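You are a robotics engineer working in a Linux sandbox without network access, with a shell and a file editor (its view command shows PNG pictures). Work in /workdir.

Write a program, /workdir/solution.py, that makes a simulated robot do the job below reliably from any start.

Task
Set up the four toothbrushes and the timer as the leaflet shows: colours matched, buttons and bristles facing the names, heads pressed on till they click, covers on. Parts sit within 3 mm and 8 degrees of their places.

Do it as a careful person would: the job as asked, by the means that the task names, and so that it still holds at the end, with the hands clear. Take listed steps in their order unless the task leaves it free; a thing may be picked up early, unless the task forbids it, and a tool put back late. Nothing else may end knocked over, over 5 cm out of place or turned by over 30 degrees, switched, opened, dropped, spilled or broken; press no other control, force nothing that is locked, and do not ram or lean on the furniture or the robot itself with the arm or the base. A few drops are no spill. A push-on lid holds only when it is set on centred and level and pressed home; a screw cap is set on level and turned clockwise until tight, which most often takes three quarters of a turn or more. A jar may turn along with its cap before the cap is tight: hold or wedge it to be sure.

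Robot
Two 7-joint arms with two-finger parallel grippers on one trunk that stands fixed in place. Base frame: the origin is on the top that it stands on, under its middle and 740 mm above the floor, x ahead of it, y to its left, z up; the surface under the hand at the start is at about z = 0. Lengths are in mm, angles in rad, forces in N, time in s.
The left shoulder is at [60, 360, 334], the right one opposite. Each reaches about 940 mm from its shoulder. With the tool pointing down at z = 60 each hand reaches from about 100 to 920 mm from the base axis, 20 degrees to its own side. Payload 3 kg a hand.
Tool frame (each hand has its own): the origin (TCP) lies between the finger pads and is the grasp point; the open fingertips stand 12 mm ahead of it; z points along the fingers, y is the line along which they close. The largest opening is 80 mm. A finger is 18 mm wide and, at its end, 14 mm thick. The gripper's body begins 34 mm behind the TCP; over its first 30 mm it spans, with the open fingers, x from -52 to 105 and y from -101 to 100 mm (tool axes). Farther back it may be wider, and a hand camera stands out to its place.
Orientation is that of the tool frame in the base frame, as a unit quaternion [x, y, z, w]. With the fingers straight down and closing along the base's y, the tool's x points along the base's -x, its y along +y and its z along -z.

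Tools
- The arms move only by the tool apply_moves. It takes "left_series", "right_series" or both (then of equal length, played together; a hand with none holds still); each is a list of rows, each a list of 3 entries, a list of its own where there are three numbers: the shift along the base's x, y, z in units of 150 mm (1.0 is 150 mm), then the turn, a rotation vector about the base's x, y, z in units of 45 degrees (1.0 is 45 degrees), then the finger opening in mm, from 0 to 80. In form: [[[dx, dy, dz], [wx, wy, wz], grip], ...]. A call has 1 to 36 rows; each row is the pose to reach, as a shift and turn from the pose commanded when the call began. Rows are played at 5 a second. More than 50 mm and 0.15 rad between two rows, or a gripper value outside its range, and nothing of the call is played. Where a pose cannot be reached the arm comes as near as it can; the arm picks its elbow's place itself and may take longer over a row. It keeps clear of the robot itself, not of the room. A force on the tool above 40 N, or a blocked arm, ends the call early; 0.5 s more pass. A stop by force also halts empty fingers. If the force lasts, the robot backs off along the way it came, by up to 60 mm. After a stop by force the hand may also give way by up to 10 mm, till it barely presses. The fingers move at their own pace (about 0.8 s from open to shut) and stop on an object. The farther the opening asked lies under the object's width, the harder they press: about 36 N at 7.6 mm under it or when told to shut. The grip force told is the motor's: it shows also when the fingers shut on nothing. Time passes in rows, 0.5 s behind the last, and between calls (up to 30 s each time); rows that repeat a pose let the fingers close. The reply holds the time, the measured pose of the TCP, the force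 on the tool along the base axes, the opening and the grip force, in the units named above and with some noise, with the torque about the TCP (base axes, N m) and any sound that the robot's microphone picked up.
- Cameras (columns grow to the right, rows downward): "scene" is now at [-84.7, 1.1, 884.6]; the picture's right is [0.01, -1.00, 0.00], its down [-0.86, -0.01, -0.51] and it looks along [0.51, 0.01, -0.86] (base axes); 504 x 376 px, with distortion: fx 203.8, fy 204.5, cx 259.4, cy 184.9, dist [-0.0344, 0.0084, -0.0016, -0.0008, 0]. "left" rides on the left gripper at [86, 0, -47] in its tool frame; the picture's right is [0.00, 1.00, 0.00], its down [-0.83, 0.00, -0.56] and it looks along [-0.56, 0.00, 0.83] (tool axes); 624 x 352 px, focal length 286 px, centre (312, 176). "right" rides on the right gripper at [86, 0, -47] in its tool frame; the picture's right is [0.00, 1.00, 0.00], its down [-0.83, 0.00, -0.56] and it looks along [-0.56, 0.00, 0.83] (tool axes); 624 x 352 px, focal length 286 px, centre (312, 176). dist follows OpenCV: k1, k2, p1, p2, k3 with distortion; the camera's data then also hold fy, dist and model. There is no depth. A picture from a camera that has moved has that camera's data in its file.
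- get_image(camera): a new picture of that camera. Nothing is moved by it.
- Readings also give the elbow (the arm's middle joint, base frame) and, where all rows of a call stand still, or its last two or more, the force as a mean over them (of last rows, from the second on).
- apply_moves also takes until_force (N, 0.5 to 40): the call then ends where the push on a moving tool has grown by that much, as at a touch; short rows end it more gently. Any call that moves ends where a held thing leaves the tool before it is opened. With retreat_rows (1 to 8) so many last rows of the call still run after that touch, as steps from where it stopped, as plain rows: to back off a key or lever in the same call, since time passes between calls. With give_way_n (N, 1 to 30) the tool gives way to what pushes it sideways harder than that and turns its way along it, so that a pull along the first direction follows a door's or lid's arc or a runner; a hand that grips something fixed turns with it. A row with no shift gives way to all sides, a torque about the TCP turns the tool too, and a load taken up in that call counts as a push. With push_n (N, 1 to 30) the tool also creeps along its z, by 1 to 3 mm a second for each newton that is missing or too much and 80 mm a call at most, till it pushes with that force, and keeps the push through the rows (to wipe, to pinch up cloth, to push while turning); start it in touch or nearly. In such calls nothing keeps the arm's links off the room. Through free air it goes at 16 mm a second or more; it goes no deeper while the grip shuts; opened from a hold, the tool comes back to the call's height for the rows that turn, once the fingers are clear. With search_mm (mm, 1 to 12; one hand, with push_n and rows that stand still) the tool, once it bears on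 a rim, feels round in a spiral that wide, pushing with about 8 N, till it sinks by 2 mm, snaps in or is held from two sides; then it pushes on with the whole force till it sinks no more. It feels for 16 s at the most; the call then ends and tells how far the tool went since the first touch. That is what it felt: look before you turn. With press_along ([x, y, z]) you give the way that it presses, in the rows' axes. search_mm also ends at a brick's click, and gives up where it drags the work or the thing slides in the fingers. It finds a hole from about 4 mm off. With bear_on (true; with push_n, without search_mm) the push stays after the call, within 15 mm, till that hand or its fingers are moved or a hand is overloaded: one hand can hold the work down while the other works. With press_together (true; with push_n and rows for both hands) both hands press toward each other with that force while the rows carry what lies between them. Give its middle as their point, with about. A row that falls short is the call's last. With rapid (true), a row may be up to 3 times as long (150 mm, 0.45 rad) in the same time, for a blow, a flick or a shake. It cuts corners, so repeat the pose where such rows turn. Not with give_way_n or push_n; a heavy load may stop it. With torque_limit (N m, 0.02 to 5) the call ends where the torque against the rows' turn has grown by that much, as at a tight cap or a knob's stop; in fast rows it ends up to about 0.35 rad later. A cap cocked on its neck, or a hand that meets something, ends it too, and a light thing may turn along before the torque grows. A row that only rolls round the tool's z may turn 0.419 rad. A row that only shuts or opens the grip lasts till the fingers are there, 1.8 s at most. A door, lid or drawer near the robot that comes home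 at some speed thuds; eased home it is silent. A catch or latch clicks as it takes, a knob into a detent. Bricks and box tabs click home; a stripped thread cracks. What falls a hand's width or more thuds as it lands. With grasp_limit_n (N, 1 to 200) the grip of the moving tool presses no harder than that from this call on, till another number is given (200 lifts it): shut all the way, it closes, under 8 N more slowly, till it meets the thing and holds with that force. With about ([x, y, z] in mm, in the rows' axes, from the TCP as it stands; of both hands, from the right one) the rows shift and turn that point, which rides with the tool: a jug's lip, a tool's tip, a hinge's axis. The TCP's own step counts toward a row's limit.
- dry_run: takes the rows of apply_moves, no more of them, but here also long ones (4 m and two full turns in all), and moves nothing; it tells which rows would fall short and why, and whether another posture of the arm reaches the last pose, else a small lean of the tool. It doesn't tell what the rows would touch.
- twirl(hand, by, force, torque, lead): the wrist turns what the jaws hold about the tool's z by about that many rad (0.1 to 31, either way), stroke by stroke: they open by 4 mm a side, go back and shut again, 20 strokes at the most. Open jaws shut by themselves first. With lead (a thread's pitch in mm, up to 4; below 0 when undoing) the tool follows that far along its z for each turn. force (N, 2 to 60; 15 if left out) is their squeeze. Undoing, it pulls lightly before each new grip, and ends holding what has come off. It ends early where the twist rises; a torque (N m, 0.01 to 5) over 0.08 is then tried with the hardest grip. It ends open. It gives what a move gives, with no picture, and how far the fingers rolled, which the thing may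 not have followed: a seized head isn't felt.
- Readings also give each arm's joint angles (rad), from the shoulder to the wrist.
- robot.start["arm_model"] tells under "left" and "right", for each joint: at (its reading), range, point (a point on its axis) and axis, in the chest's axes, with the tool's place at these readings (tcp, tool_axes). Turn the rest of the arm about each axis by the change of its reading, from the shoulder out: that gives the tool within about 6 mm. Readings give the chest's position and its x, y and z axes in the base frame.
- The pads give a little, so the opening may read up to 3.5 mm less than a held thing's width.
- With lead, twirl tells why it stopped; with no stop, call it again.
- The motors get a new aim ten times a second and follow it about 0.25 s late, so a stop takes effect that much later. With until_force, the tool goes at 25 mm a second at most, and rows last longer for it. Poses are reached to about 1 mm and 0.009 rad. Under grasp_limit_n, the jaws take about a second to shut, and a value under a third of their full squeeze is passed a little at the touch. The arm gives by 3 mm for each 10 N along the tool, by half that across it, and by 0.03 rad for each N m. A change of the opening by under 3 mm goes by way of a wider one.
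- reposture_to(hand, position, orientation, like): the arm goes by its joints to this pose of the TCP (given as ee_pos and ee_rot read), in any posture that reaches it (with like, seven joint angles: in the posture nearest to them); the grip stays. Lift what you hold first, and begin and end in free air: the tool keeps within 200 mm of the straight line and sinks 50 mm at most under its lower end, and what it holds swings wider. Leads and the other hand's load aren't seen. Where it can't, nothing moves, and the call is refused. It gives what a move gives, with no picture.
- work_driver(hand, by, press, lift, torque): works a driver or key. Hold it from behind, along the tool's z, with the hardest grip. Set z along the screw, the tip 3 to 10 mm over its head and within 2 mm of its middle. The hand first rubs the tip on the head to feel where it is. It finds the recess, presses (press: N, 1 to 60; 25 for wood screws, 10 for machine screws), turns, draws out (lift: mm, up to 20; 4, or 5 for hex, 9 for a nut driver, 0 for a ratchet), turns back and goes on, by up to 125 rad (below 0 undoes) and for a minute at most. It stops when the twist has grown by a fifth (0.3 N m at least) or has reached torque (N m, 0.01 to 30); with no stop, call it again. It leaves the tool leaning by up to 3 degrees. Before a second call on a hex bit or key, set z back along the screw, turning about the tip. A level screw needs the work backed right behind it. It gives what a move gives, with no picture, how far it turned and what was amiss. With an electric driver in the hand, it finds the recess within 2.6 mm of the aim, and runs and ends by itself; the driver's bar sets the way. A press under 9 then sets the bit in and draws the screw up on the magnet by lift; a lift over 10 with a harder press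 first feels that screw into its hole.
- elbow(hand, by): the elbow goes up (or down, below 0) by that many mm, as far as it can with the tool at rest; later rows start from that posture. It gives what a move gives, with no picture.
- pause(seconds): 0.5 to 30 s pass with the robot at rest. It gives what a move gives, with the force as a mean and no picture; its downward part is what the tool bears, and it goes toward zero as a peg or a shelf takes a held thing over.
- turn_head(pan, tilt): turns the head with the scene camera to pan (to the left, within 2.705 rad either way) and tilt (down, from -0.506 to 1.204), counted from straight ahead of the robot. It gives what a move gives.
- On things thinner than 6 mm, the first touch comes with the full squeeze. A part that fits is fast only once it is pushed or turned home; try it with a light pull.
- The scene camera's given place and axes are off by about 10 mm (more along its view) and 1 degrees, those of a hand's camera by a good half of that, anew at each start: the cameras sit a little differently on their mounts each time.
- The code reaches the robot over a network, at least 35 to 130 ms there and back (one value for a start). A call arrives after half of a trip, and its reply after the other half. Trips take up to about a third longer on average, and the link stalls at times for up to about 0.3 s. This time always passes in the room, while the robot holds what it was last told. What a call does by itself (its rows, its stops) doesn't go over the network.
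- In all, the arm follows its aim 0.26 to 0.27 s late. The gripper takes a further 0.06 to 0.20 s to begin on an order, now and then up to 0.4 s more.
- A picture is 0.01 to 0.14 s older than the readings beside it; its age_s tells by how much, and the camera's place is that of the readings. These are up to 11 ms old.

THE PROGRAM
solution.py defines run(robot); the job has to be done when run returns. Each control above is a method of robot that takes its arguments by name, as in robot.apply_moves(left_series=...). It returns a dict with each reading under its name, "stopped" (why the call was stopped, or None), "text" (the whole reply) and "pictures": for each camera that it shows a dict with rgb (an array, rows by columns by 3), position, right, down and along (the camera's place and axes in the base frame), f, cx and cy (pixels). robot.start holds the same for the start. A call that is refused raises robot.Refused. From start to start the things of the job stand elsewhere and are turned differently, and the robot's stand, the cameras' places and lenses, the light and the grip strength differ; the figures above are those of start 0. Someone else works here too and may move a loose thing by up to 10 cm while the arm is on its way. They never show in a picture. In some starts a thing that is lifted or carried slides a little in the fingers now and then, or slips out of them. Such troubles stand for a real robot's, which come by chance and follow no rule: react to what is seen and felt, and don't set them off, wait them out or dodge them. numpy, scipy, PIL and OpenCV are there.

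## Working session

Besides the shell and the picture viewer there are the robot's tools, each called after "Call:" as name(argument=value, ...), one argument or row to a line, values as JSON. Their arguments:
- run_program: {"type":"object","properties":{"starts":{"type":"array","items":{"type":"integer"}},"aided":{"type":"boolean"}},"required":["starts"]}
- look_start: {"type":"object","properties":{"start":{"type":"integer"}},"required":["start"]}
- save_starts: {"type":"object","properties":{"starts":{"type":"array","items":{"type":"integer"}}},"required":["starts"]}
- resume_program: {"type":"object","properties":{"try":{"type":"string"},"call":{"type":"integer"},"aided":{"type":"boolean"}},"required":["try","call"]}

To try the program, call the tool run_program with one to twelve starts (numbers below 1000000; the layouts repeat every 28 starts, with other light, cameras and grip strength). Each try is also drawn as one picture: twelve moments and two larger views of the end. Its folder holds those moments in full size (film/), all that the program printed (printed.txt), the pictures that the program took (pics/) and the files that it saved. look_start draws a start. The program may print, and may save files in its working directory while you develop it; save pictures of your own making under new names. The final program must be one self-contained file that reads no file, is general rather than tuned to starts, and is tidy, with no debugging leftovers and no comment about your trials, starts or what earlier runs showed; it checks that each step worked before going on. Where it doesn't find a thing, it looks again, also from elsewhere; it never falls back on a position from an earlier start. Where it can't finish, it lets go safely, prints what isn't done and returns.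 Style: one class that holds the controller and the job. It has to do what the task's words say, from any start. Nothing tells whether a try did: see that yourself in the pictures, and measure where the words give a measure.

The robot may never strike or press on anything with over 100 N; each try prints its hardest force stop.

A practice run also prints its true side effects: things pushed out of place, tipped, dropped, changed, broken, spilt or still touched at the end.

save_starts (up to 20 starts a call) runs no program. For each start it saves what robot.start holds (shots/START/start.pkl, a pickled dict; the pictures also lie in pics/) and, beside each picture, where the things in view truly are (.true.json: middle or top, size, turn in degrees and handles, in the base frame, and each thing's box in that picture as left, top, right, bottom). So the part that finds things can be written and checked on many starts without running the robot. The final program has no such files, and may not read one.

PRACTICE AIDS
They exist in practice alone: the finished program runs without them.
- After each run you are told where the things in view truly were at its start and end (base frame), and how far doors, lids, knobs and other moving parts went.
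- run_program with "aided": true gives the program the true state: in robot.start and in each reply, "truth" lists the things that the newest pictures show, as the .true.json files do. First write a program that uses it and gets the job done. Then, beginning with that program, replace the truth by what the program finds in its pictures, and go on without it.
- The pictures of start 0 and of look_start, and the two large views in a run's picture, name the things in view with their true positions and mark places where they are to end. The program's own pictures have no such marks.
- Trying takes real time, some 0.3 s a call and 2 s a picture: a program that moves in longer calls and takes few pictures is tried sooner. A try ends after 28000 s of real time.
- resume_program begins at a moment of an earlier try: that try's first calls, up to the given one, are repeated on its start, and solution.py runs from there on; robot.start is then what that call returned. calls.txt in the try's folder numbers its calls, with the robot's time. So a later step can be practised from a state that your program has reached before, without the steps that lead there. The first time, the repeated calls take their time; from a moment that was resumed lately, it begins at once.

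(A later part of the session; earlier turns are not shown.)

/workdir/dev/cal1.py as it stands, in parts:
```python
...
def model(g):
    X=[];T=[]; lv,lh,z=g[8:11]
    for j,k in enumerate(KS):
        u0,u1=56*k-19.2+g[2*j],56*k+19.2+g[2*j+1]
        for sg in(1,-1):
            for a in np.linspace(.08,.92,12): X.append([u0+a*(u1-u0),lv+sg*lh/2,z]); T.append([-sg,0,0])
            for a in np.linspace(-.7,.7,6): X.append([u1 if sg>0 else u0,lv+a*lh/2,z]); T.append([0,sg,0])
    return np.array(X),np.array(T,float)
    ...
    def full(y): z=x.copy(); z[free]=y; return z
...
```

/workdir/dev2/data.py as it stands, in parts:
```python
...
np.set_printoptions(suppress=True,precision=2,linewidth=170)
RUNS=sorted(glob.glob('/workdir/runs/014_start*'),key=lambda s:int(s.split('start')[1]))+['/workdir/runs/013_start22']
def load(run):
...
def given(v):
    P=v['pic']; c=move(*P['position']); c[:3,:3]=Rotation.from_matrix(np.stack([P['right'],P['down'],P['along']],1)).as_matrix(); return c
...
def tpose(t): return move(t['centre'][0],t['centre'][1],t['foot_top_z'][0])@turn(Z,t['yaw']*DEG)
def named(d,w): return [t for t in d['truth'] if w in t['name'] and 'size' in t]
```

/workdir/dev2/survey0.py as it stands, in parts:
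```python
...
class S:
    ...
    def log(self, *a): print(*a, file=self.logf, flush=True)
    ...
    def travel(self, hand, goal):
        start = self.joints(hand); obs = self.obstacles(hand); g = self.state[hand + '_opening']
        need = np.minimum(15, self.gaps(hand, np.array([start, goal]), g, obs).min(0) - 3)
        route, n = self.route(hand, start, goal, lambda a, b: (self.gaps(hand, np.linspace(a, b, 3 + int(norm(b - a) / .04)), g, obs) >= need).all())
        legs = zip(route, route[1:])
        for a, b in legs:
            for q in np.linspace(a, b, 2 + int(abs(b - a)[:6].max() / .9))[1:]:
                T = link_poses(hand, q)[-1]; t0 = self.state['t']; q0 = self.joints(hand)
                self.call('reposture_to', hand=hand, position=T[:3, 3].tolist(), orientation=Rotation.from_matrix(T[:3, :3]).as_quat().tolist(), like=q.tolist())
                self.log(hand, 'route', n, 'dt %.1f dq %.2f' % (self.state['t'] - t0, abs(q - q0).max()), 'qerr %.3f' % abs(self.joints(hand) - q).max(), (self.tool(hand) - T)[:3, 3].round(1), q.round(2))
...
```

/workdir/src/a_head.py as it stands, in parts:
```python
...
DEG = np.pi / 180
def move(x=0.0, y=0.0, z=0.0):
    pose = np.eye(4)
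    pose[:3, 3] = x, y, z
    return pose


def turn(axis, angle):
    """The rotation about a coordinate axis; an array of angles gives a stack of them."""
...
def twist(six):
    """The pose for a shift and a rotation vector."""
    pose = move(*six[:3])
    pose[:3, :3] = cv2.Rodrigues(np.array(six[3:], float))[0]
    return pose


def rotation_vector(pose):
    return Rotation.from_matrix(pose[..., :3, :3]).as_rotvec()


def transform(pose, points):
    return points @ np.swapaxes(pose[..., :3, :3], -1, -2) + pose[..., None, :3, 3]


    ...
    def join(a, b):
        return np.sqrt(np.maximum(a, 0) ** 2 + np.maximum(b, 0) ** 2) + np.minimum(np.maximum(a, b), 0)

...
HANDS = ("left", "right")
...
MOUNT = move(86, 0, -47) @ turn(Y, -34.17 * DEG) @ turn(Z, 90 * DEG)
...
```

View /tmp/a.png

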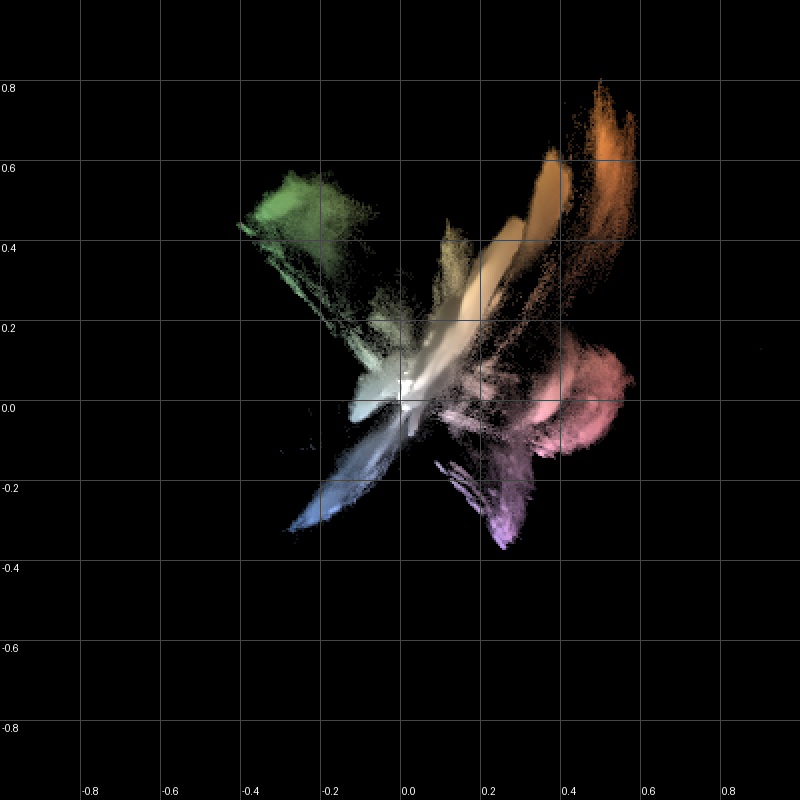

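```bash
cd /workdir; cat > src/b_things.py <<'E'


# --------------------------------------------------------------------------------------- the things
# A colour is a stretch in the plane of log(red / green) and log(green / blue), and a tolerance.
COLOURS = {
    "blue": ((-0.06, -0.13), (-0.27, -0.33), 0.06),
    "pink": ((0.27, -0.02), (0.52, 0.0), 0.08),
    "green": ((-0.12, 0.27), (-0.30, 0.52), 0.10),
    "orange": ((0.44, 0.36), (0.54, 0.75), 0.06),
    "purple": ((0.26, -0.15), (0.24, -0.36), 0.06),
    "aqua": ((-0.04, 0.07), (-0.12, -0.04), 0.035),
    "grey": ((0.0, -0.02), (0.08, 0.09), 0.04),
    "white": ((-0.03, -0.02), (0.12, 0.15), 0.04),
    "wood": ((0.17, 0.26), (0.29, 0.45), 0.04),
}
WOOD = np.array([0.19, 0.27])
HOLES = {"blue": -112, "pink": -56, "purple": 0, "green": 56, "orange": 112}
LABELS = {"blue": (-111.94, 18.8), "pink": (-56.08, 19.68), "green": (56.25, 19.06), "orange": (111.78, 18.9)}


def loft(colour, *levels, x=0.0, y=0.0):
    """A convex piece through circles (z, radius) or rounded rectangles (z, half x, half y, corner)."""
    levels = np.array([level if len(level) == 4 else level + level[1:] * 2 for level in levels], float)
    angle = (np.arange(32) + 0.5) * np.pi / 16
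    way = np.c_[np.cos(angle), np.sin(angle)]
    points = [np.c_[np.sign(way) * (level[1:3] - level[3]) + way * level[3] + (x, y), np.full(32, level[0])]
              for level in levels]
    return Record(colour=colour, points=np.vstack(points), centre=np.array([x, y, levels[:, 0].mean()]),
                  size=(*levels[:, 1:3].max(0), levels[0, 0], levels[-1, 0], levels[:, 3].max()))


def circles(radius, *heights, y=0.0):
    return np.array([(radius * np.cos(a), y + radius * np.sin(a), z)
                     for z in heights for a in np.arange(0.5, 6) * np.pi / 3])


def frame_of_marks(half_x, half_y, z):
    steps = np.linspace(-0.8, 0.8, 6)
    return np.array([(half_x * a, half_y * b, z) for s in (-1, 1) for t in steps for a, b in ((s, t), (t, s))])


def new_thing(kind, colour=None):
    """A thing's model. Pieces give its outline and bulk; marks (colour, weight, points) tell where its
    colours show and, with a weight below zero, where they must not."""
    if kind == "timer":
        pieces = [loft(colour, (0, 13), (22, 13)), loft(None, (22, 12), (82, 12)), loft(colour, (82, 13), (94, 13))]
        marks = [(colour, 0.5, circles(8, 8, 16)), (colour, 0.5, circles(8, 89)),
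                 (colour, -0.5, circles(20, 11, 50, 88))]
    elif kind == "handle":
        pieces = [loft(colour, (0, 13), (96, 13), (118, 10.7)), loft("white", (118, 6.2), (126, 6.2)),
                  loft(None, (126, 2.1), (148, 2.1))]
        marks = [(colour, 1, circles(9, 35, 60, 85, 110)), (colour, -0.7, circles(20, 35, 75, 110, 135))]
    elif kind == "ring":
        pieces = [loft(colour, (0, 10.5), (8, 10.5))]
        marks = [(colour, 1, circles(8.6, 5, 8)), (colour, -1, circles(17, 4))]
    elif kind == "head":
        pieces = [loft(colour, (0, 7), (28, 6.5), (45, 3.3)), loft(colour, (45, 3.3), (58, 3.3)),
                  loft(colour, (56, 6, 7, 2), (80, 6, 7, 2), y=-4)]
        marks = [("thin", 1, np.r_[circles(3, 10, 25), circles(1, 45), circles(2, 64, 74, y=-2)]),
                 ("thin", -0.7, circles(14, 15, 45, 70))]
    elif kind == "cover":
        pieces = [loft(colour, (0, 8.5, 10, 2), (30, 8.5, 10, 2))]
        marks = [(colour, 1, circles(6, 6, 15, 26)), (colour, -0.7, circles(18, 4, 26))]
    elif kind == "stand":
        pieces = [loft(name, (30, half, 9.6, 0), x=x, y=-29) for name, (x, half) in LABELS.items()]
        marks = [(name, 0.25, np.array([(x + a, -29 + b, 30) for a in (-15, 0, 15) for b in (-6, 6)]))
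                 for name, (x, _) in LABELS.items()]
    elif kind == "tray":
        pieces = []
        marks = [("grey", 1, frame_of_marks(110, 90, 12)), ("grey", -1, frame_of_marks(130, 110, 12))]
    elif kind == "leaflet":
        pieces = [loft(None, (0, 210, 0.5, 0), (265, 210, 0.5, 0))]
        pieces[0].points[32:, Y] += 145
        across = np.linspace(-200, 200, 21)
        sides = np.array([(side, 0.55 * z, z) for side in (-1, 1) for z in range(10, 100, 10)])
        marks = [("grey", 0.5, np.array([(x, 4, 7) for x in across])), ("grey", 0.5, sides * (203, 1, 1)),
                 ("grey", -0.5, np.array([(x, -7, 0) for x in across])), ("grey", -0.5, sides * (217, 1, 1))]
    else:
        pieces = []
        marks = [("wood", side, np.array([(x, -side * y, 0) for x in range(-200, 201, 20) for y in (5, 12, 25)]))
                 for side in (1, -1)]
    return Record(kind=kind, colour=colour, pieces=pieces, marks=marks, pose=None)


def finger_pieces(opening):
    return [loft(None, (bottom, half_x, half_y, 1), (top, half_x, half_y, 1), y=side * (opening / 2 + y))
            for side in (-1, 1) for bottom, top, half_x, half_y, y in ((-8, 12, 9.5, 7.5, 7), (-34, -6, 12, 13, 15))]


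def likeness(colour, tone):
    """How well pixels match a colour, from 0 to 1; "thin" is white that stands out from its ground."""
    if colour is None:
        return np.ones(tone.shape[:-1])
    if colour == "thin":
        return likeness("white", tone) * (tone[..., 2] / 0.15 - 0.4).clip(0, 1)
    start, end, tolerance = COLOURS[colour]
    way, offset = np.subtract(end, start, dtype="f4"), tone[..., :2] - np.array(start, "f4")
    offset -= (offset @ way / (way @ way)).clip(0, 1)[..., None] * way
    return np.exp((offset[..., 0] ** 2 + offset[..., 1] ** 2) / (-2 * tolerance ** 2))
E
cat > src/d_vision.py <<'E'

    # ------------------------------------------------------------------------------------- seeing
    def new_view(self, hand, picture, tool, opening):
        """A picture with what goes with it. Its camera's axes are finer than the tool's reading."""
        axes = np.eye(4)
        axes[:3, :3] = Rotation.from_matrix(np.c_[picture["right"], picture["down"], picture["along"]]).as_matrix()
        fine = move(*tool[:3, 3]) @ axes @ inv(MOUNT) @ move(*MOUNT[:3, 3])
        self.slants.append(rotation_vector(tool @ inv(fine)))
        image = picture["rgb"].astype("f4")
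        logs = np.log(cv2.GaussianBlur(image, (0, 0), 0.7) + 8)
        relief = cv2.morphologyEx(logs[..., 2], cv2.MORPH_TOPHAT, np.ones((21, 21)))
        tone = np.dstack([logs[..., :2] - logs[..., 1:], relief])
        sample = tone[::6, ::6, :2].reshape(-1, 2)
        wood = sample[(abs(sample - WOOD) < 0.1).all(1)]
        if len(wood) > len(sample) / 4:
            self.casts[hand].append(np.median(wood, 0) - WOOD)
        tone[..., :2] -= np.median(self.casts[hand] or [0], 0)
        return Record(hand=hand, image=image, tone=tone, tool=fine, opening=opening, focal=picture["f"],
                      centre=np.array([picture["cx"], picture["cy"]]) - 0.5)

    def tool_in(self, view):
        tool = view.tool.copy()
        tool[:3, :3] = twist([0, 0, 0, *np.mean(self.slants, 0)])[:3, :3] @ tool[:3, :3]
        return tool

    def camera(self, view):
        return self.tool_in(view) @ self.mounts[view.hand]

    @staticmethod
    def project(view, pose, points):
        """Pixels of points whose frame has the given pose in the camera."""
        points = transform(pose, points)
        return view.centre + view.focal * points[..., :2] / np.maximum(points[..., 2:], 5)

    def render(self, view, things):
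        """Paints the fingers and the things from far to near: each pixel holds the number of a piece."""
        base = inv(self.camera(view))
        bodies = [(Record(pieces=finger_pieces(view.opening)), inv(self.mounts[view.hand]))]
        bodies += [(thing, base @ thing.pose) for thing in things if thing.pose is not None]
        shown = []
        for (thing, pose), piece in ((body, piece) for body in bodies for piece in body[0].pieces):
            points = piece.points[transform(pose, piece.points)[:, Z] > 8]
            if len(points):
                pixels = self.project(view, pose, points).astype("f4")
                hull = cv2.convexHull(pixels, returnPoints=False)[:, 0]
                shown.append(Record(thing=thing, colour=piece.colour, points=points[hull], pixels=pixels[hull],
                                    depth=norm(transform(pose, piece.centre))))
        shown.sort(key=lambda piece: -piece.depth)
        canvas = np.zeros(view.image.shape[:2], "u1")
        for number, piece in enumerate(shown, 1):
            cv2.fillConvexPoly(canvas, np.rint(piece.pixels * 8).astype("i4"), number, shift=3)
        return canvas, shown

    def evidence(self, thing, poses, views, marks=None):
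        """How well the pictures bear out each pose, up to about 1. What other things explain counts for nothing."""
        marks = marks or thing.marks
        sums, counts = np.zeros((2, len(marks), len(poses)))
        for view in views:
            canvas = self.render(view, [other for other in self.things if other is not thing])[0]
            free = np.pad(cv2.dilate(canvas, np.ones((3, 3)))[1:-1, 1:-1] == 0, 1).ravel()
            height, width = canvas.shape
            seen_from = (inv(self.camera(view)) @ poses).astype("f4")
            for k, (colour, _, points) in enumerate(marks):
                u, v = np.moveaxis(self.project(view, seen_from, points.astype("f4")) + 0.5, -1, 0)
                index = v.clip(0, height - 1).astype(int) * width + u.clip(0, width - 1).astype(int)
                counts[k] += free[index].mean(1)
                sums[k] += (free[index] * likeness(colour, view.tone.reshape(-1, 3)[index])).mean(1)
        return np.array([mark[1] for mark in marks]) @ (sums / (counts + 0.3))

    def climb(self, thing, pose, views, steps):
        """Takes the best pose of ever finer grids of shifts and turns on the table."""
        for shift, angle in steps:
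            poses = np.array([move(*pose[:3, 3] + (x * shift, y * shift, 0)) @ turn(Z, a * angle * DEG)
                              for x, y, a in product(range(-3, 4), range(-3, 4), range(-2, 3) if angle else [0])])
            poses = poses @ move(*-pose[:3, 3]) @ pose
            scores = self.evidence(thing, poses, views)
            pose = poses[scores.argmax()]
        return pose, scores.max()

    def edges(self, thing, view, reach):
        """Matches the thing's visible outline with edges up to so many mm away."""
        canvas, shown = self.render(view, self.things)
        colours = [0] + [piece.colour if piece.thing is thing else 0 for piece in shown]
        found = []
        for number, piece in enumerate(shown, 1):
            if piece.thing is not thing or piece.colour is None or len(piece.pixels) < 3:
                continue
            sides = np.roll(piece.pixels, -1, 0) - piece.pixels
            lengths = norm(sides, axis=1) + 1e-6
            along = np.arange(0.5, lengths.sum(), max(1.5, lengths.sum() / 150))
            k = np.searchsorted(lengths.cumsum()[:-1], along)
            share = ((along - lengths.cumsum()[k]) / lengths[k] + 1)[:, None]
            points = piece.points[k] * (1 - share) + np.roll(piece.points, -1, 0)[k] * share
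            pixels = self.project(view, inv(self.camera(view)) @ thing.pose, points)
            normals = sides[k][:, ::-1] / lengths[k, None] * (1, -1)
            span = np.clip(reach * view.focal / piece.depth, 1.5, 14)
            keep = ((pixels > span + 3) & (pixels < np.array(canvas.shape[::-1]) - span - 4)).all(1)
            points, pixels, normals = points[keep], pixels[keep], normals[keep]
            inner, outer = (canvas[tuple(np.rint(pixels + step * normals).astype(int).T[::-1])] for step in (-1.5, 2.5))
            keep = (inner == number) & (outer < number) & np.array([colours[n] != piece.colour for n in outer], bool)
            if keep.any():
                offsets, quality = self.step_edges(view, pixels[keep], normals[keep], span, piece.colour)
                found.append(np.c_[points[keep], pixels[keep] + offsets[:, None] * normals[keep], normals[keep], quality])
        return np.vstack(found) if found else np.zeros((0, 8))

    @staticmethod
    def step_edges(view, pixels, normals, span, colour):
        """Finds, along each normal, where the colour ends; gives the offsets and their quality (0 to 1)."""
        offsets = np.arange(-np.ceil(span) - 2, np.ceil(span) + 2.1, 0.5)
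        lines = pixels[:, None] + offsets[:, None] * normals[:, None]

        def read(image, aside=0.0):
            return cv2.remap(image, (lines + aside * normals[:, None, ::-1] * (1, -1)).astype("f4"), None, cv2.INTER_LINEAR)

        profile = (read(view.image, -0.8) + read(view.image) + read(view.image, 0.8)) / 3
        slope = norm(profile[:, 2:] - profile[:, :-2], axis=2)[:, 2:-2]
        before, here, after = slope[:, :-2], slope[:, 1:-1], slope[:, 2:]
        match = likeness(colour, read(view.tone))
        inside, outside = np.maximum(match[:, :-8], match[:, 1:-7]), match[:, 8:]
        quality = ((here >= before) & (here >= after)) * here ** 2 / (here ** 2 + 60) * inside
        if colour != "white":
            quality *= (1.15 - outside / (inside + 1e-3)).clip(0, 1)
        best = np.arange(len(pixels)), (quality * np.exp(-0.5 * (offsets[4:-4] / span) ** 2)).argmax(1)
        bend = np.minimum(before[best] - 2 * here[best] + after[best], -1e-3)
        return offsets[4:-4][best[1]] + (0.25 * (before[best] - after[best]) / bend).clip(-0.25, 0.25), quality[best]

    def misses(self, view, pose, matches):
        """How many pixels the outline lies off its matched edges, for a pose in the camera."""
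        return ((self.project(view, pose, matches[:, :3]) - matches[:, 3:5]) * matches[:, 5:7]).sum(1)

    def fit(self, thing, views, spread, frame=None, reaches=(4, 2, 1)):
        """Refines a thing's pose on its edges and gives the share of its outline that they bear out.

        The spread tells how far it may shift (mm) and turn (degrees) in a frame, by default at its foot."""
        frame = move(*thing.pose[:3, 3]) if frame is None else frame
        scale, relative, change = np.array(spread) * (1, 1, 1, DEG, DEG, DEG), inv(frame) @ thing.pose, np.zeros(6)
        cameras = [inv(self.camera(view)) @ frame for view in views]
        for reach in reaches:
            matches = [self.edges(thing, view, reach) for view in views]
            quality = np.concatenate([found[:, 7] for found in matches])

            def misses(trial):
                pose = twist(trial * scale) @ relative
                return np.concatenate([self.misses(view, camera @ pose, found)
                                       for view, camera, found in zip(views, cameras, matches)])

            slopes = np.stack([misses(change + step) - misses(change) for step in np.eye(6) / 100], 1) * 100
            for tolerance in (reach, reach * 0.7, reach * 0.5, reach * 0.5):
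                error = misses(change)
                weighted = slopes.T * quality / (1 + (error / tolerance) ** 2)
                change -= np.linalg.solve(weighted @ slopes + np.eye(6), weighted @ error + change)
            thing.pose = frame @ twist(change * scale) @ relative
        return (quality / (1 + (misses(change) / 1.2) ** 2)).sum() / (len(quality) + 5)

    def calibrate(self, views):
        """Finds how each camera really sits on its hand, together with the stand's pose, from the name labels."""
        stand, mounts, change = self.stand.pose, dict(self.mounts), np.zeros(15)
        scale = np.r_[20, 20, 0.2, np.tile([4, 4, 4, 0.01, 0.01, 0.01], 2)]

        def apply(trial):
            trial = trial * scale
            self.stand.pose = stand @ move(*trial[:2]) @ turn(Z, trial[2])
            self.mounts = {hand: mounts[hand] @ twist(six) for hand, six in zip(HANDS, trial[3:].reshape(2, 6))}

        for reach in (10, 7, 4, 2, 1):
            matches = [(view, self.tool_in(view), found[found[:, 7] > 0.3]) for view in views
                       for found in [self.edges(self.stand, view, reach)]]

            def misses(trial):
                apply(trial)
                return np.concatenate([self.misses(view, inv(tool @ self.mounts[view.hand]) @ self.stand.pose, found)
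                                       for view, tool, found in matches] + [trial * 0.5])

            change = least_squares(misses, change, loss="soft_l1", f_scale=0.2 * reach, max_nfev=12).x
            error = misses(change)
        return np.median(abs(error)), len(error)
E
cat > dev2/vt.py <<'E'
from data import *
import time
exec(open('/workdir/src/b_things.py').read())
exec('class V:\n'+open('/workdir/src/d_vision.py').read())
KIND={'handle':'handle','ring':'ring','cover':'cover','head':'head','timer':'timer'}
def setup(run,cal=True):
    d=load(run); s=V(); s.slants=[]; s.casts={h:[] for h in HANDS}; s.mounts={h:MOUNT for h in HANDS}; s.things=[]; s.d=d
    s.views=[s.new_view(v['hand'],dict(v['pic'],rgb=v['rgb']),v['tool'],v['opening']) for v in d['views']]
    s.stand=new_thing('stand'); s.things=[s.stand]; s.stand.pose=tpose(named(d,'stand')[0]); s.true=[]
    for t in d['truth']:
        w=t['name'].split()
        if w[-1] in KIND and 'size' in t:
            th=new_thing(w[-1],{'timer':'purple','cover':'aqua','head':'white'}.get(w[-1],w[0])); th.pose=tpose(t)
            if w[-1]=='head': th.pose=th.pose@move(y=2)
            th.t=t; th.true=th.pose; s.true.append(th)
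    f=f'/tmp/cal_{os.path.basename(run)}.pkl'
    if cal and os.path.exists(f): s.mounts,s.stand.pose=pickle.load(open(f,'rb'))
    return s
def six(p): return np.r_[p[:3,3],rotation_vector(p)/DEG]
def overlay(s,view,things,c=None,half=60,sc=4,edges=None):
    cv,sh=s.render(view,things)
    if c is None: c=s.project(view,inv(s.camera(view))@things[-1].pose,things[-1].pieces[0].points.mean(0)[None]*.5+things[-1].pieces[-1].centre*.5)[0]
    x0,y0=int(c[0])-half,int(c[1])-half
    im=Image.fromarray(view.image.astype('u1')).crop((x0,y0,x0+2*half,y0+2*half)).resize((2*half*sc,)*2,Image.BICUBIC); dr=ImageDraw.Draw(im)
    for p in sh:
        q=(p.pixels-[x0,y0]+.5)*sc
        if abs(q).max()<1e4: dr.line([tuple(a) for a in np.r_[q,q[:1]]],fill=(255,255,0))
    if edges is not None:
        for e in edges:
            q=(e[3:5]-[x0,y0]+.5)*sc
            if e[7]>.1: dr.ellipse([*(q-1),*(q+1)],fill=(255,0,0) if e[7]>.4 else (0,0,255))
    return im.rotate(180)
def sheet(ims,cols,f='/tmp/a.png'):
    w=max(i.width for i in ims);h=max(i.height for i in ims); o=Image.new('RGB',(w*cols,h*((len(ims)+cols-1)//cols)))
    for k,i in enumerate(ims): o.paste(i,(w*(k%cols),h*(k//cols)))
    o.save(f)
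if __name__=='__main__':
    for run in RUNS:
        s=setup(run,False); T=s.stand.pose; t=time.time(); s.stand.pose=T@move(3,-2)@turn(Z,.02)
        r=s.calibrate(s.views); print(s.d['n'],'%.2f %d %.1fs'%(*r,time.time()-t),six(inv(T)@s.stand.pose)[[0,1,5]],*[six(inv(MOUNT)@s.mounts[h]) for h in HANDS],np.mean(s.slants,0)*1000)
        pickle.dump((s.mounts,s.stand.pose),open(f'/tmp/cal_{os.path.basename(run)}.pkl','wb'))
E
cd dev2; python3 vt.py
```

```text
1 0.11 3190 1.3s [-0.42  0.01 -0.17] [ 3.86  3.38  1.68 -0.22 -0.52 -0.18] [ 2.74 -0.11 -5.11 -0.39  0.04  0.24] [ 1.11 -1.38  2.29]
3 0.09 3440 1.6s [-0.36  0.08 -0.48] [-0.7  -1.03 -4.04 -0.09 -0.06  0.03] [ 3.04  5.43 15.18 -0.57  0.28  0.39] [0.16 0.82 0.27]
6 0.09 3377 1.4s [ 0.39 -0.03 -0.02] [ 0.07 -2.22  4.4   0.34 -0.12  0.47] [-2.23 -4.77 10.31  0.33 -0.53  0.12] [ 0.77  1.96 -0.58]
9 0.09 3389 1.4s [ 0.06 -0.43 -0.35] [-1.13 -4.59 -2.48  0.1   0.39 -0.45] [-0.48 -3.8   0.9  -0.48 -0.06 -0.06] [0.26 0.01 1.6 ]
12 0.13 3552 1.9s [ 0.15 -0.1  -0.41] [ 1.81 -2.03 14.9  -0.18  0.13  0.5 ] [-3.25 -0.5  -0.05  0.54  0.06  0.06] [-0.56 -1.17  0.95]
16 0.08 3203 2.5s [ 0.45 -0.03  0.03] [ 1.97 -0.84  1.92  0.37 -0.22 -0.31] [ 2.39 -4.8  -4.5  -0.44  0.47  0.01] [-0.03 -1.27 -0.54]
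19 0.10 3001 2.0s [-0.1  -0.   -0.24] [ 0.81  6.16  1.08  0.14  0.2  -0.52] [  0.24   0.45 -13.87  -0.03  -0.28   0.37] [ 0.16 -0.5   0.42]
23 0.12 3253 2.1s [-0.44  0.19 -0.29] [-4.26  7.37  2.64  0.4  -0.02  0.07] [ 5.06 -1.77 -6.24 -0.4   0.08 -0.46] [-0.14 -0.95  0.24]
26 0.09 3302 2.5s [-0.03  0.   -0.39] [-3.4  -0.61  0.92  0.13 -0.64  0.11] [ -1.19   6.03 -13.84  -0.1   -0.08  -0.01] [-0.24 -0.79  0.91]
58 0.09 3450 2.3s [ 0.02  0.   -0.05] [ 2.07 -0.55 -6.58  0.06 -0.34  0.05] [ 2.34 -0.59  6.36  0.02 -0.   -0.53] [-1.11  0.52 -0.05]
22 0.11 2624 1.8s [ 0.03 -0.11  0.28] [  1.46   3.08 -14.07   0.19   0.25  -0.44] [-0.26 -4.6  -5.41 -0.4  -0.33  0.3 ] [-0.35  0.55  0.22]
```

```bash
cd /workdir/dev2; cat > t1.py <<'E'
from vt import *
ims=[]
for i,k in ((1,12),(4,3),(10,3),(6,12)):
    s=setup(RUNS[i]); v=s.views[k]; c=s.project(v,inv(s.mounts[v.hand]),np.array([[0,47,0.]]))[0]
    ims.append(overlay(s,v,[],c-[0,8],50,2).resize((250,250)))
s=setup(RUNS[10]); s.things+=s.true
for kind,ks in(('timer',(10,11)),('handle',(2,15)),('ring',(14,)),('head',(11,)),('cover',(11,13))):
    for k in ks:
        v=s.views[k]; C=s.camera(v)
        th=min([t for t in s.true if t.kind==kind],key=lambda t:norm(s.project(v,inv(C)@t.pose,np.array([[0,0,30.]]))[0]-[312,150]))
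        print(kind,s.fit(th,s.views,(5,5,2,.2,.2,5)),six(inv(th.true)@th.pose))
        ims.append(overlay(s,v,[th],half={'handle':62,'timer':42,'head':42}.get(kind,21),sc=6,edges=s.edges(th,v,1)).resize((250,250),Image.LANCZOS))
sheet(ims,4)
E
python3 t1.py
```

```text
timer 0.5148030409357781 [ 0.12  0.32 -0.45 -0.    0.13  0.94]
timer 0.5181456033308766 [-0.05  0.34 -0.56  0.    0.25  1.64]
handle 0.47513565376361433 [ 0.09  0.23 -0.08  0.06 -0.01  0.41]
handle 0.4745293366421894 [ 0.08  0.28 -0.1   0.09  0.   -0.23]
ring 0.6505608817847776 [-0.15  0.12 -0.1   0.02 -0.01  0.12]
head 0.6288492089909096 [ 0.17 -0.12 -0.86 -0.14  0.15  4.02]
cover 0.35945340461149866 [ 0.17 -0.12 -2.51  0.01 -0.01  0.19]
cover 0.4106708470008321 [-0.42  1.01  0.21  0.01 -0.01 -6.12]
```

View /tmp/a.png

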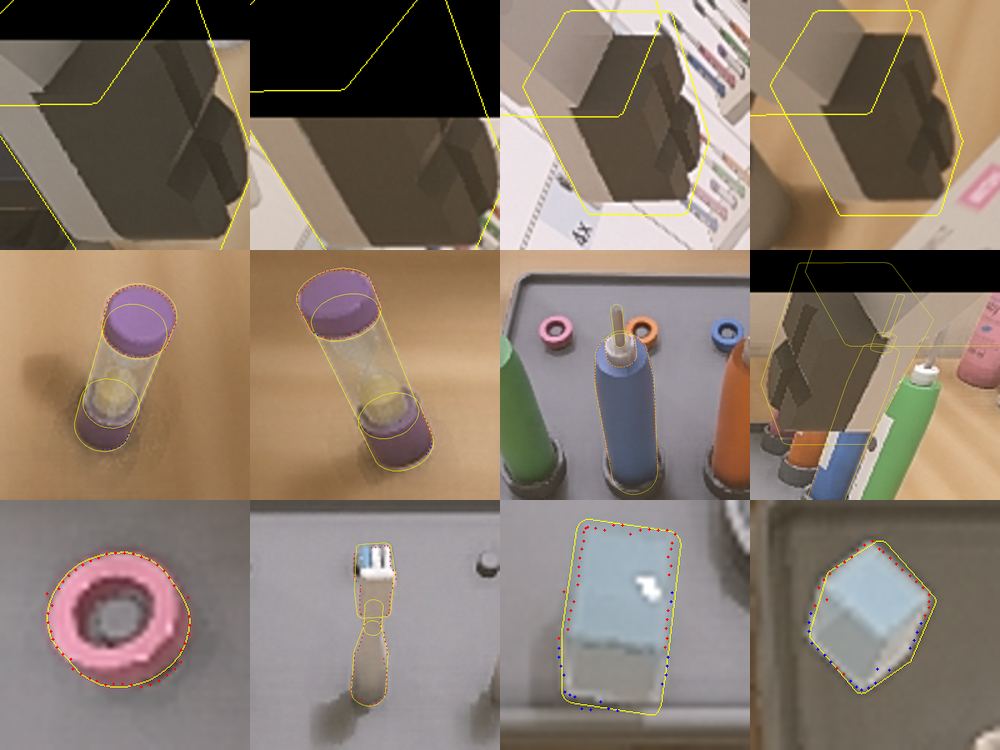

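```bash
cd /workdir/dev2; cat > s0.py <<'E'
from vt import *
def old(files):
    s=V(); s.slants=[]; s.casts={h:[] for h in HANDS}; s.mounts={h:MOUNT for h in HANDS}
    def nv(f,h):
        d=pickle.load(open(f,'rb')); r=d['read']; T=move(*r[h+'_ee_pos']); T[:3,:3]=Rotation.from_quat(r[h+'_ee_rot']).as_matrix()
        return s.new_view(h,d['pic'],T,r[h+'_opening'])
    vs=[nv(f,HANDS['rstand' in f]) for f in sorted(glob.glob('/workdir/runs/009_start0/*stand*.pkl'))]
    s.stand=new_thing('stand'); s.stand.pose=move(284,88)@turn(Z,13*DEG); s.things=[s.stand]; print(s.calibrate(vs))
    return s,[nv('/workdir/runs/'+f+'.pkl',h) for f,h in files]
if __name__=='__main__':
    R='right'; s,vs=old([('006_start0/%s_%s'%(k,n),R) for k in('cover','head','timer') for n in('0','1','2','pre','at')])
    ims=[]
    for j,(k,c,p) in enumerate((('cover','aqua',move(431,-126,0)@turn(Z,-151*DEG)),('head','white',move(357,-201,4)@turn(Z,-90*DEG)),('timer','purple',move(435,-210,4)))):
        th=new_thing(k,c); th.pose=p; s.things=[th]; print(s.fit(th,vs[5*j:5*j+5],(3,3,.1,.1,.1,3)),six(inv(p)@th.pose))
        for i in (1,3,4):
            v=vs[5*j+i]; ims.append(overlay(s,v,[th],half=[[0,30,0,40,55],[0,50,0,60,85],[0,55,0,70,100]][j][i],sc=5,edges=s.edges(th,v,1.5)).resize((330,330),Image.LANCZOS))
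    sheet(ims,3)
E
python3 s0.py
```

```text
(np.float64(0.1006685754243438), 5977)Traceback (most recent call last):
  File "/workdir/dev2/s0.py", line 11, in <module>
    R='right'; s,vs=old([('006_start0/%s_%s'%(k,n),R) for k in('cover','head','timer') for n in('0','1','2','pre','at')])
                    ~~~^^^^^^^^^^^^^^^^^^^^^^^^^^^^^^^^^^^^^^^^^^^^^^^^^^^^^^^^^^^^^^^^^^^^^^^^^^^^^^^^^^^^^^^^^^^^^^^^^^
  File "/workdir/dev2/s0.py", line 9, in old
    return s,[nv('/workdir/runs/'+f+'.pkl',h) for f,h in files]
              ~~^^^^^^^^^^^^^^^^^^^^^^^^^^^^^
  File "/workdir/dev2/s0.py", line 5, in nv
    d=pickle.load(open(f,'rb')); r=d['read']; T=move(*r[h+'_ee_pos']); T[:3,:3]=Rotation.from_quat(r[h+'_ee_rot']).as_matrix()
                                                      ~^^^^^^^^^^^^^
KeyError: 'right_ee_pos'
```

View /tmp/a.png

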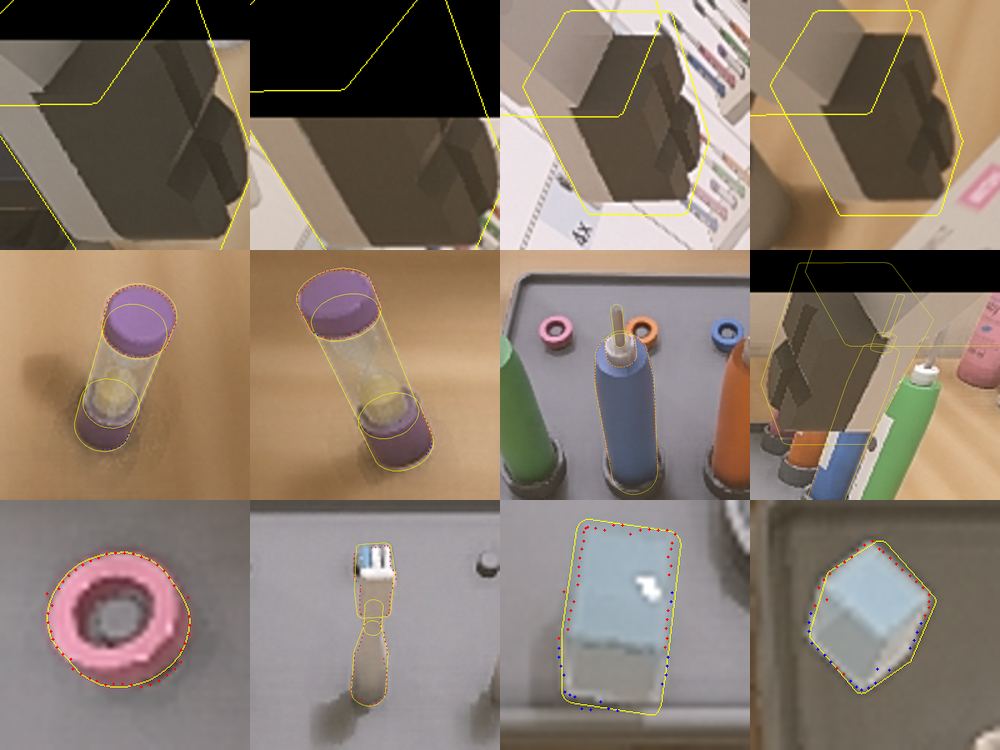

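```bash
cd /workdir/dev2; python3 - <<'E'
s=open('s0.py').read()
s=s.replace("r=d['read']; T=move","r=d['read']\n        if h+'_ee_pos' not in r:\n            v=s.new_view(h,d['pic'],move(-.45,-.65,-1.2)@given(d)@inv(MOUNT),32 if '_at' in f else 80); s.slants.pop(); return v\n        T=move")
open('s0.py','w').write(s)
E
python3 s0.py
```

```text
(np.float64(0.1006685754243438), 5977)
0.33448964507696144 [ 0.5   1.34  0.01 -0.   -0.    0.41]
0.341611252077411 [ 0.22  0.78  0.   -0.04 -0.01  0.79]
0.21874289342876374 [ 1.31 -0.55 -0.06  0.01 -0.01  0.2 ]
```

View /tmp/a.png

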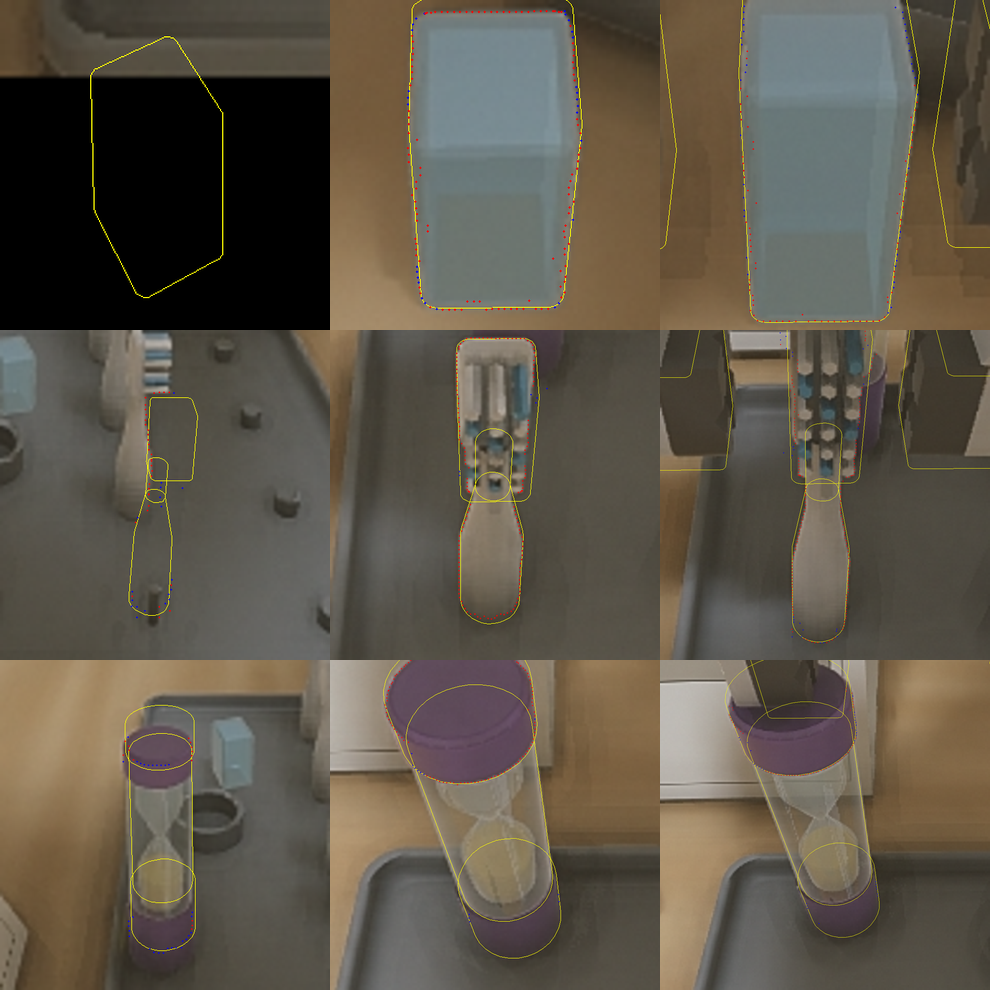

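```bash
cd /workdir; python3 - <<'E'
s=open('src/b_things.py').read()
a=s.index("def likeness(")
s=s[:a]+'''def unlikeness(colour, tone):
    """How far pixels are from a colour, in units of its tolerance."""
    start, end, tolerance = COLOURS[colour]
    way, offset = np.subtract(end, start, dtype="f4"), tone[..., :2] - np.array(start, "f4")
    offset -= (offset @ way / (way @ way)).clip(0, 1)[..., None] * way
    return np.sqrt(offset[..., 0] ** 2 + offset[..., 1] ** 2) / tolerance


def likeness(colour, tone):
    """How well pixels match a colour, from 0 to 1; "thin" is white that stands out from its ground."""
    if colour == "thin":
        return likeness("white", tone) * (tone[..., 2] / 0.15 - 0.4).clip(0, 1)
    return np.exp(-0.5 * unlikeness(colour, tone) ** 2)
'''
s=s.replace('"purple": ((0.26, -0.15)','"purple": ((0.26, -0.12)').replace('"pink": ((0.27, -0.02)','"pink": ((0.32, -0.02)')
open('src/b_things.py','w').write(s)
s=open('src/d_vision.py').read()
a=s.index("        match = likeness(colour, read"); b=s.index("        best = np.arange")
s=s[:a]+'''        unlike = unlikeness(colour, read(view.tone))
        inside, outside = np.minimum(unlike[:, :-8], unlike[:, 1:-7]), unlike[:, 8:]
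        quality = ((here >= before) & (here >= after)) * here / (here + 10) / (1 + (inside / 2.5) ** 2)
        quality *= (0.6 + (outside - inside) / 4).clip(0, 1)
'''+s[b:]
open('src/d_vision.py','w').write(s)
E
cd dev2; python3 vt.py | cut -c1-130 | head -4; cat > t2.py <<'E'
from vt import *
from collections import defaultdict
R=defaultdict(list); Q=defaultdict(list); CO=defaultdict(list)
for run in RUNS:
    s=setup(run); s.things+=s.true
    for th in s.true:
        if th.t['tilt']>5: continue
        vs=[v for v in s.views if norm(s.camera(v)[:3,3]-th.pose[:3,3])<520]
        q=s.fit(th,vs,(5,5,3,.1,.1,5),reaches=(3,1.5,1)); Q[th.kind].append([q,*six(inv(th.true)@th.pose)[[0,1,2,5]]])
        for v in vs:
            e=s.edges(th,v,1.5); P=inv(s.camera(v))@th.pose
            m=-s.misses(v,P,e)*norm(P[:3,3])/286
            for a,b in zip(e,m):
                if a[7]>.25: R[th.kind].append([*a[:3],b])
            cv,sh=s.render(v,s.things)
            for n,p in enumerate(sh,1):
                if p.thing is th and p.colour:
                    k=cv2.erode((cv==n).astype('u1'),np.ones((3,3)))>0
                    if k.any(): CO[(th.kind,p.colour)].append(v.tone[k][::3])
for k in Q: a=np.array(Q[k]); print(k,len(a),'mean',a.mean(0),'sd',a.std(0),'min q',a[:,0].min())
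for k in R:
    a=np.array(R[k]); zs=np.unique(np.r_[-.1,.1,np.linspace(0,a[:,2].max(),13)[1:]-.1,a[:,2].max()+.1])
    print(k,' '.join('%.0f:%.2f'%(a[m,2].mean(),np.median(a[m,3])) for lo,hi in zip(zs,zs[1:]) for m in [(a[:,2]>lo)&(a[:,2]<=hi)] if m.sum()>30))
for k in CO:
    a=np.vstack(CO[k]); print(k,np.percentile(a[:,0],[10,30,50,70,90]),np.percentile(a[:,1],[10,30,50,70,90]),'like',likeness(k[1],a).mean().round(2),likeness('thin',a).mean().round(2))
E
python3 t2.py
```

```text
1 0.11 3400 1.5s [-0.42  0.01 -0.16] [ 3.85  3.37  1.67 -0.22 -0.52 -0.18] [ 2.75 -0.11 -5.11 -0.39  0.04  0.24] [ 1.11 -1.38  2.2
3 0.09 3639 2.1s [-0.35  0.09 -0.48] [-0.67 -1.03 -4.06 -0.09 -0.06  0.03] [ 3.08  5.45 15.16 -0.57  0.27  0.39] [0.16 0.82 0.27]
6 0.09 3703 2.3s [ 0.4  -0.03 -0.02] [ 0.05 -2.21  4.4   0.34 -0.12  0.47] [-2.21 -4.77 10.32  0.34 -0.54  0.12] [ 0.77  1.96 -0.5
9 0.09 3592 2.0s [ 0.07 -0.43 -0.35] [-1.16 -4.57 -2.44  0.1   0.4  -0.46] [-0.46 -3.79  0.9  -0.47 -0.06 -0.06] [0.26 0.01 1.6 ]
handle 44 mean [ 0.48 -0.08 -0.1  -0.45 -0.16] sd [0.05 0.2  0.31 0.35 1.84] min q 0.4052501550200064
ring 44 mean [ 0.61 -0.15 -0.05 -0.23  0.05] sd [0.04 0.33 0.25 0.31 0.63] min q 0.5072832390813224
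cover 44 mean [ 0.47 -0.    0.01 -1.52  0.01] sd [0.05 0.27 0.34 0.8  0.7 ] min q 0.3738026502458043
head 39 mean [ 0.37  0.2   0.34 -1.13  1.18] sd [0.03 0.23 0.26 0.49 2.19] min q 0.2914901277232486
timer 10 mean [ 0.48 -0.35 -0.2   0.39  0.88] sd [0.04 1.06 0.59 1.47 1.73] min q 0.43871909431220873
handle 0:-0.71 6:-0.12 16:0.02 26:0.07 36:0.04 47:-0.02 58:-0.06 68:-0.14 79:-0.26 89:-0.24 99:-0.16 110:-0.01 119:-0.25 126:-0.29
ring 0:-0.31 0:-0.41 1:-0.26 2:-0.31 2:-0.37 3:-0.34 4:-0.36 4:-0.45 5:-0.31 6:-0.39 6:-0.28 7:-0.17 8:-0.25 8:-0.15
cover 0:-1.22 1:-0.51 4:-0.22 6:-0.13 9:-0.13 11:-0.12 14:-0.13 16:-0.16 19:-0.20 21:-0.21 24:-0.21 26:-0.23 29:-0.28 30:-0.30
head 0:-0.52 3:-0.10 10:-0.06 17:0.03 23:0.04 29:-0.57 36:-0.68 44:-0.00 49:0.16 57:-0.49 63:0.13 70:0.09 76:0.04 80:-0.43
timer 0:-0.43 4:-0.47 11:-0.54 17:-0.65 82:-0.21 90:-0.35 94:-1.74
('handle', 'blue') [-0.19 -0.12 -0.06 -0.01  0.07] [-0.27 -0.19 -0.13 -0.08  0.06] like 0.66 0.13
('handle', 'white') [0.02 0.05 0.09 0.11 0.17] [0.   0.04 0.1  0.14 0.18] like 0.61 0.57
('ring', 'blue') [-0.18 -0.12 -0.09 -0.05  0.02] [-0.27 -0.23 -0.19 -0.14 -0.02] like 0.75 0.07
('cover', 'aqua') [-0.1  -0.08 -0.05 -0.01  0.04] [-0.03 -0.01  0.03  0.06  0.1 ] like 0.67 0.29
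('handle', 'pink') [0.14 0.4  0.46 0.49 0.51] [-0.09 -0.03  0.02  0.06  0.1 ] like 0.63 0.06
('ring', 'pink') [0.19 0.34 0.38 0.42 0.46] [-0.11 -0.08 -0.05 -0.01  0.04] like 0.65 0.03
('handle', 'green') [-0.31 -0.25 -0.2  -0.12  0.06] [0.08 0.33 0.43 0.47 0.5 ] like 0.7 0.13
('ring', 'green') [-0.29 -0.24 -0.2  -0.15 -0.01] [0.12 0.26 0.33 0.39 0.44] like 0.72 0.07
('handle', 'orange') [0.11 0.41 0.49 0.51 0.54] [0.09 0.31 0.46 0.55 0.62] like 0.59 0.09
('ring', 'orange') [0.21 0.35 0.42 0.46 0.51] [0.13 0.3  0.41 0.51 0.61] like 0.53 0.04
('head', 'white') [-0.02  0.05  0.07  0.09  0.11] [-0.01  0.04  0.06  0.1   0.13] like 0.83 0.53
('timer', 'purple') [0.2  0.25 0.27 0.28 0.3 ] [-0.34 -0.27 -0.19 -0.12  0.01] like 0.69 0.0
```

```bash
cd /workdir/dev2; cat > shape.py <<'E'
from s0 import *
import copy
M={'cover':(lambda p,c:[loft(c,(0,p[0],p[1],p[2]),(p[3]-p[4],p[0],p[1],p[2]),(p[3],p[0]-p[4],p[1]-p[4],p[2]))],[8.4,9.9,1.5,29.7,.7]),
 'head':(lambda p,c:[loft(c,(0,p[0]-p[1]),(1,p[0]),(p[2],p[3]),(p[4],p[5]),(46,p[6])),loft(c,(46,p[6]),(58,p[6])),
     loft(c,(p[7],p[8]-1.5,p[9],1),(p[7]+2,p[8],p[9],1),(p[10]-2,p[8],p[9],1),(p[10],p[8]-1.5,p[9],1),y=p[11]),loft(c,(p[12],p[13],p[14],1),(p[15],p[13],p[14],1),y=p[16])],
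     [7,.3,22,6.6,34,4.8,3.4,56,6,2.5,80,0,58,5.2,4.5,78,-6.5]),
 'ring':(lambda p,c:[loft(c,(0,p[0]-p[1]),(1,p[0]),(7,p[0]),(p[3],p[0]-p[2]))],[10.4,.3,.3,8]),
 'timer':(lambda p,c:[loft(c,(0,p[0]-p[1]),(1,p[0]),(p[2],p[0])),loft(None,(22,12),(82,12)),loft(c,(p[3],p[0]),(p[4]-1.5,p[0]),(p[4],p[0]-p[5]))],[13,.3,22,82,94,1]),
 'handle':(lambda p,c:[loft(c,(0,13),(45,p[0]),(80,p[1]),(100,p[2]),(p[3]-1.5,p[4]),(p[3],p[5])),loft('white',(118,p[6]),(p[7],p[6])),loft(None,(126,2.1),(148,2.1))],[13,12.8,12.3,118,11,10,6.1,126])}
S=[]
for run in RUNS[::2]:
    s=setup(run); s.things+=s.true
    S+=[(s,th,[v for v in s.views if norm(s.camera(v)[:3,3]-th.pose[:3,3])<420]) for th in s.true if th.t['tilt']<5]
R='right'; s,vs=old([('006_start0/%s_%s'%(k,n),R) for k in('cover','head','timer') for n in('pre','at')])
for j,(k,c,p) in enumerate((('cover','aqua',move(431,-126,0)@turn(Z,-151*DEG)),('head','white',move(357,-201,4)@turn(Z,-90*DEG)),('timer','purple',move(435,-210,4)))):
    th=new_thing(k,c); th.pose=p; s.things.append(th); S+=[(s,th,vs[2*j:2*j+2])]*3
for kind in sys.argv[1:]:
    f,p=M[kind]; p=np.array(p,float); p0=p.copy()
    for it in range(4):
        obs=[];qs=[]
        for s,th,vs in S:
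            if th.kind!=kind or not vs: continue
            th.pieces=f(p,th.colour); qs.append(s.fit(th,vs,(2,2,.01,.02,.02,1.5),reaches=(2,1)))
            for v in vs:
                e=s.edges(th,v,1.2); e=e[e[:,7]>.2]
                if not len(e): continue
                P=inv(s.camera(v))@th.pose; own=(s.project(v,P,e[:,:3])*e[:,5:7]).sum(1)
                sup=np.array([(s.project(v,P,pc.points)@e[:,5:7].T).max(0) for pc in th.pieces]); obs.append((v,P,e,abs(sup-own).argmin(0)))
        def res(q):
            pcs=f(q,'x'); r=[]
            for v,P,e,k in obs:
                sup=np.array([(V.project(v,P,pc.points)@e[:,5:7].T).max(0) for pc in pcs])[k,np.arange(len(k))]; r.append((sup-(e[:,3:5]*e[:,5:7]).sum(1))*e[:,7]**.5)
            return np.concatenate(r+[(q-p0)*1.5])
        r=least_squares(res,p,loss='soft_l1',f_scale=.3,max_nfev=6); p=r.x
    print(kind,p,'mad %.3f q %.2f'%(np.median(abs(r.fun)),np.mean(qs)))
E
python3 shape.py cover ring timer handle & python3 shape.py head; wait
```

```text
(np.float64(0.10013008386932928), 6049)
head [ 6.82  0.13 20.72  6.73 34.    4.8   3.28 55.52  5.69  2.11 79.71  1.22 57.5   4.84  4.48 77.58 -6.51] mad 0.203 q 0.41
(np.float64(0.10013008386932928), 6049)
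cover [ 8.37  9.56  1.44 29.93  1.32] mad 0.169 q 0.48
ring [10.21  0.05 -0.11  7.95] mad 0.139 q 0.60
timer [12.77  0.97 22.   82.27 93.9   1.33] mad 0.201 q 0.55
handle [ 13.03  12.8   12.68 117.64  10.85  10.49   6.15 125.  ] mad 0.209 q 0.51
```

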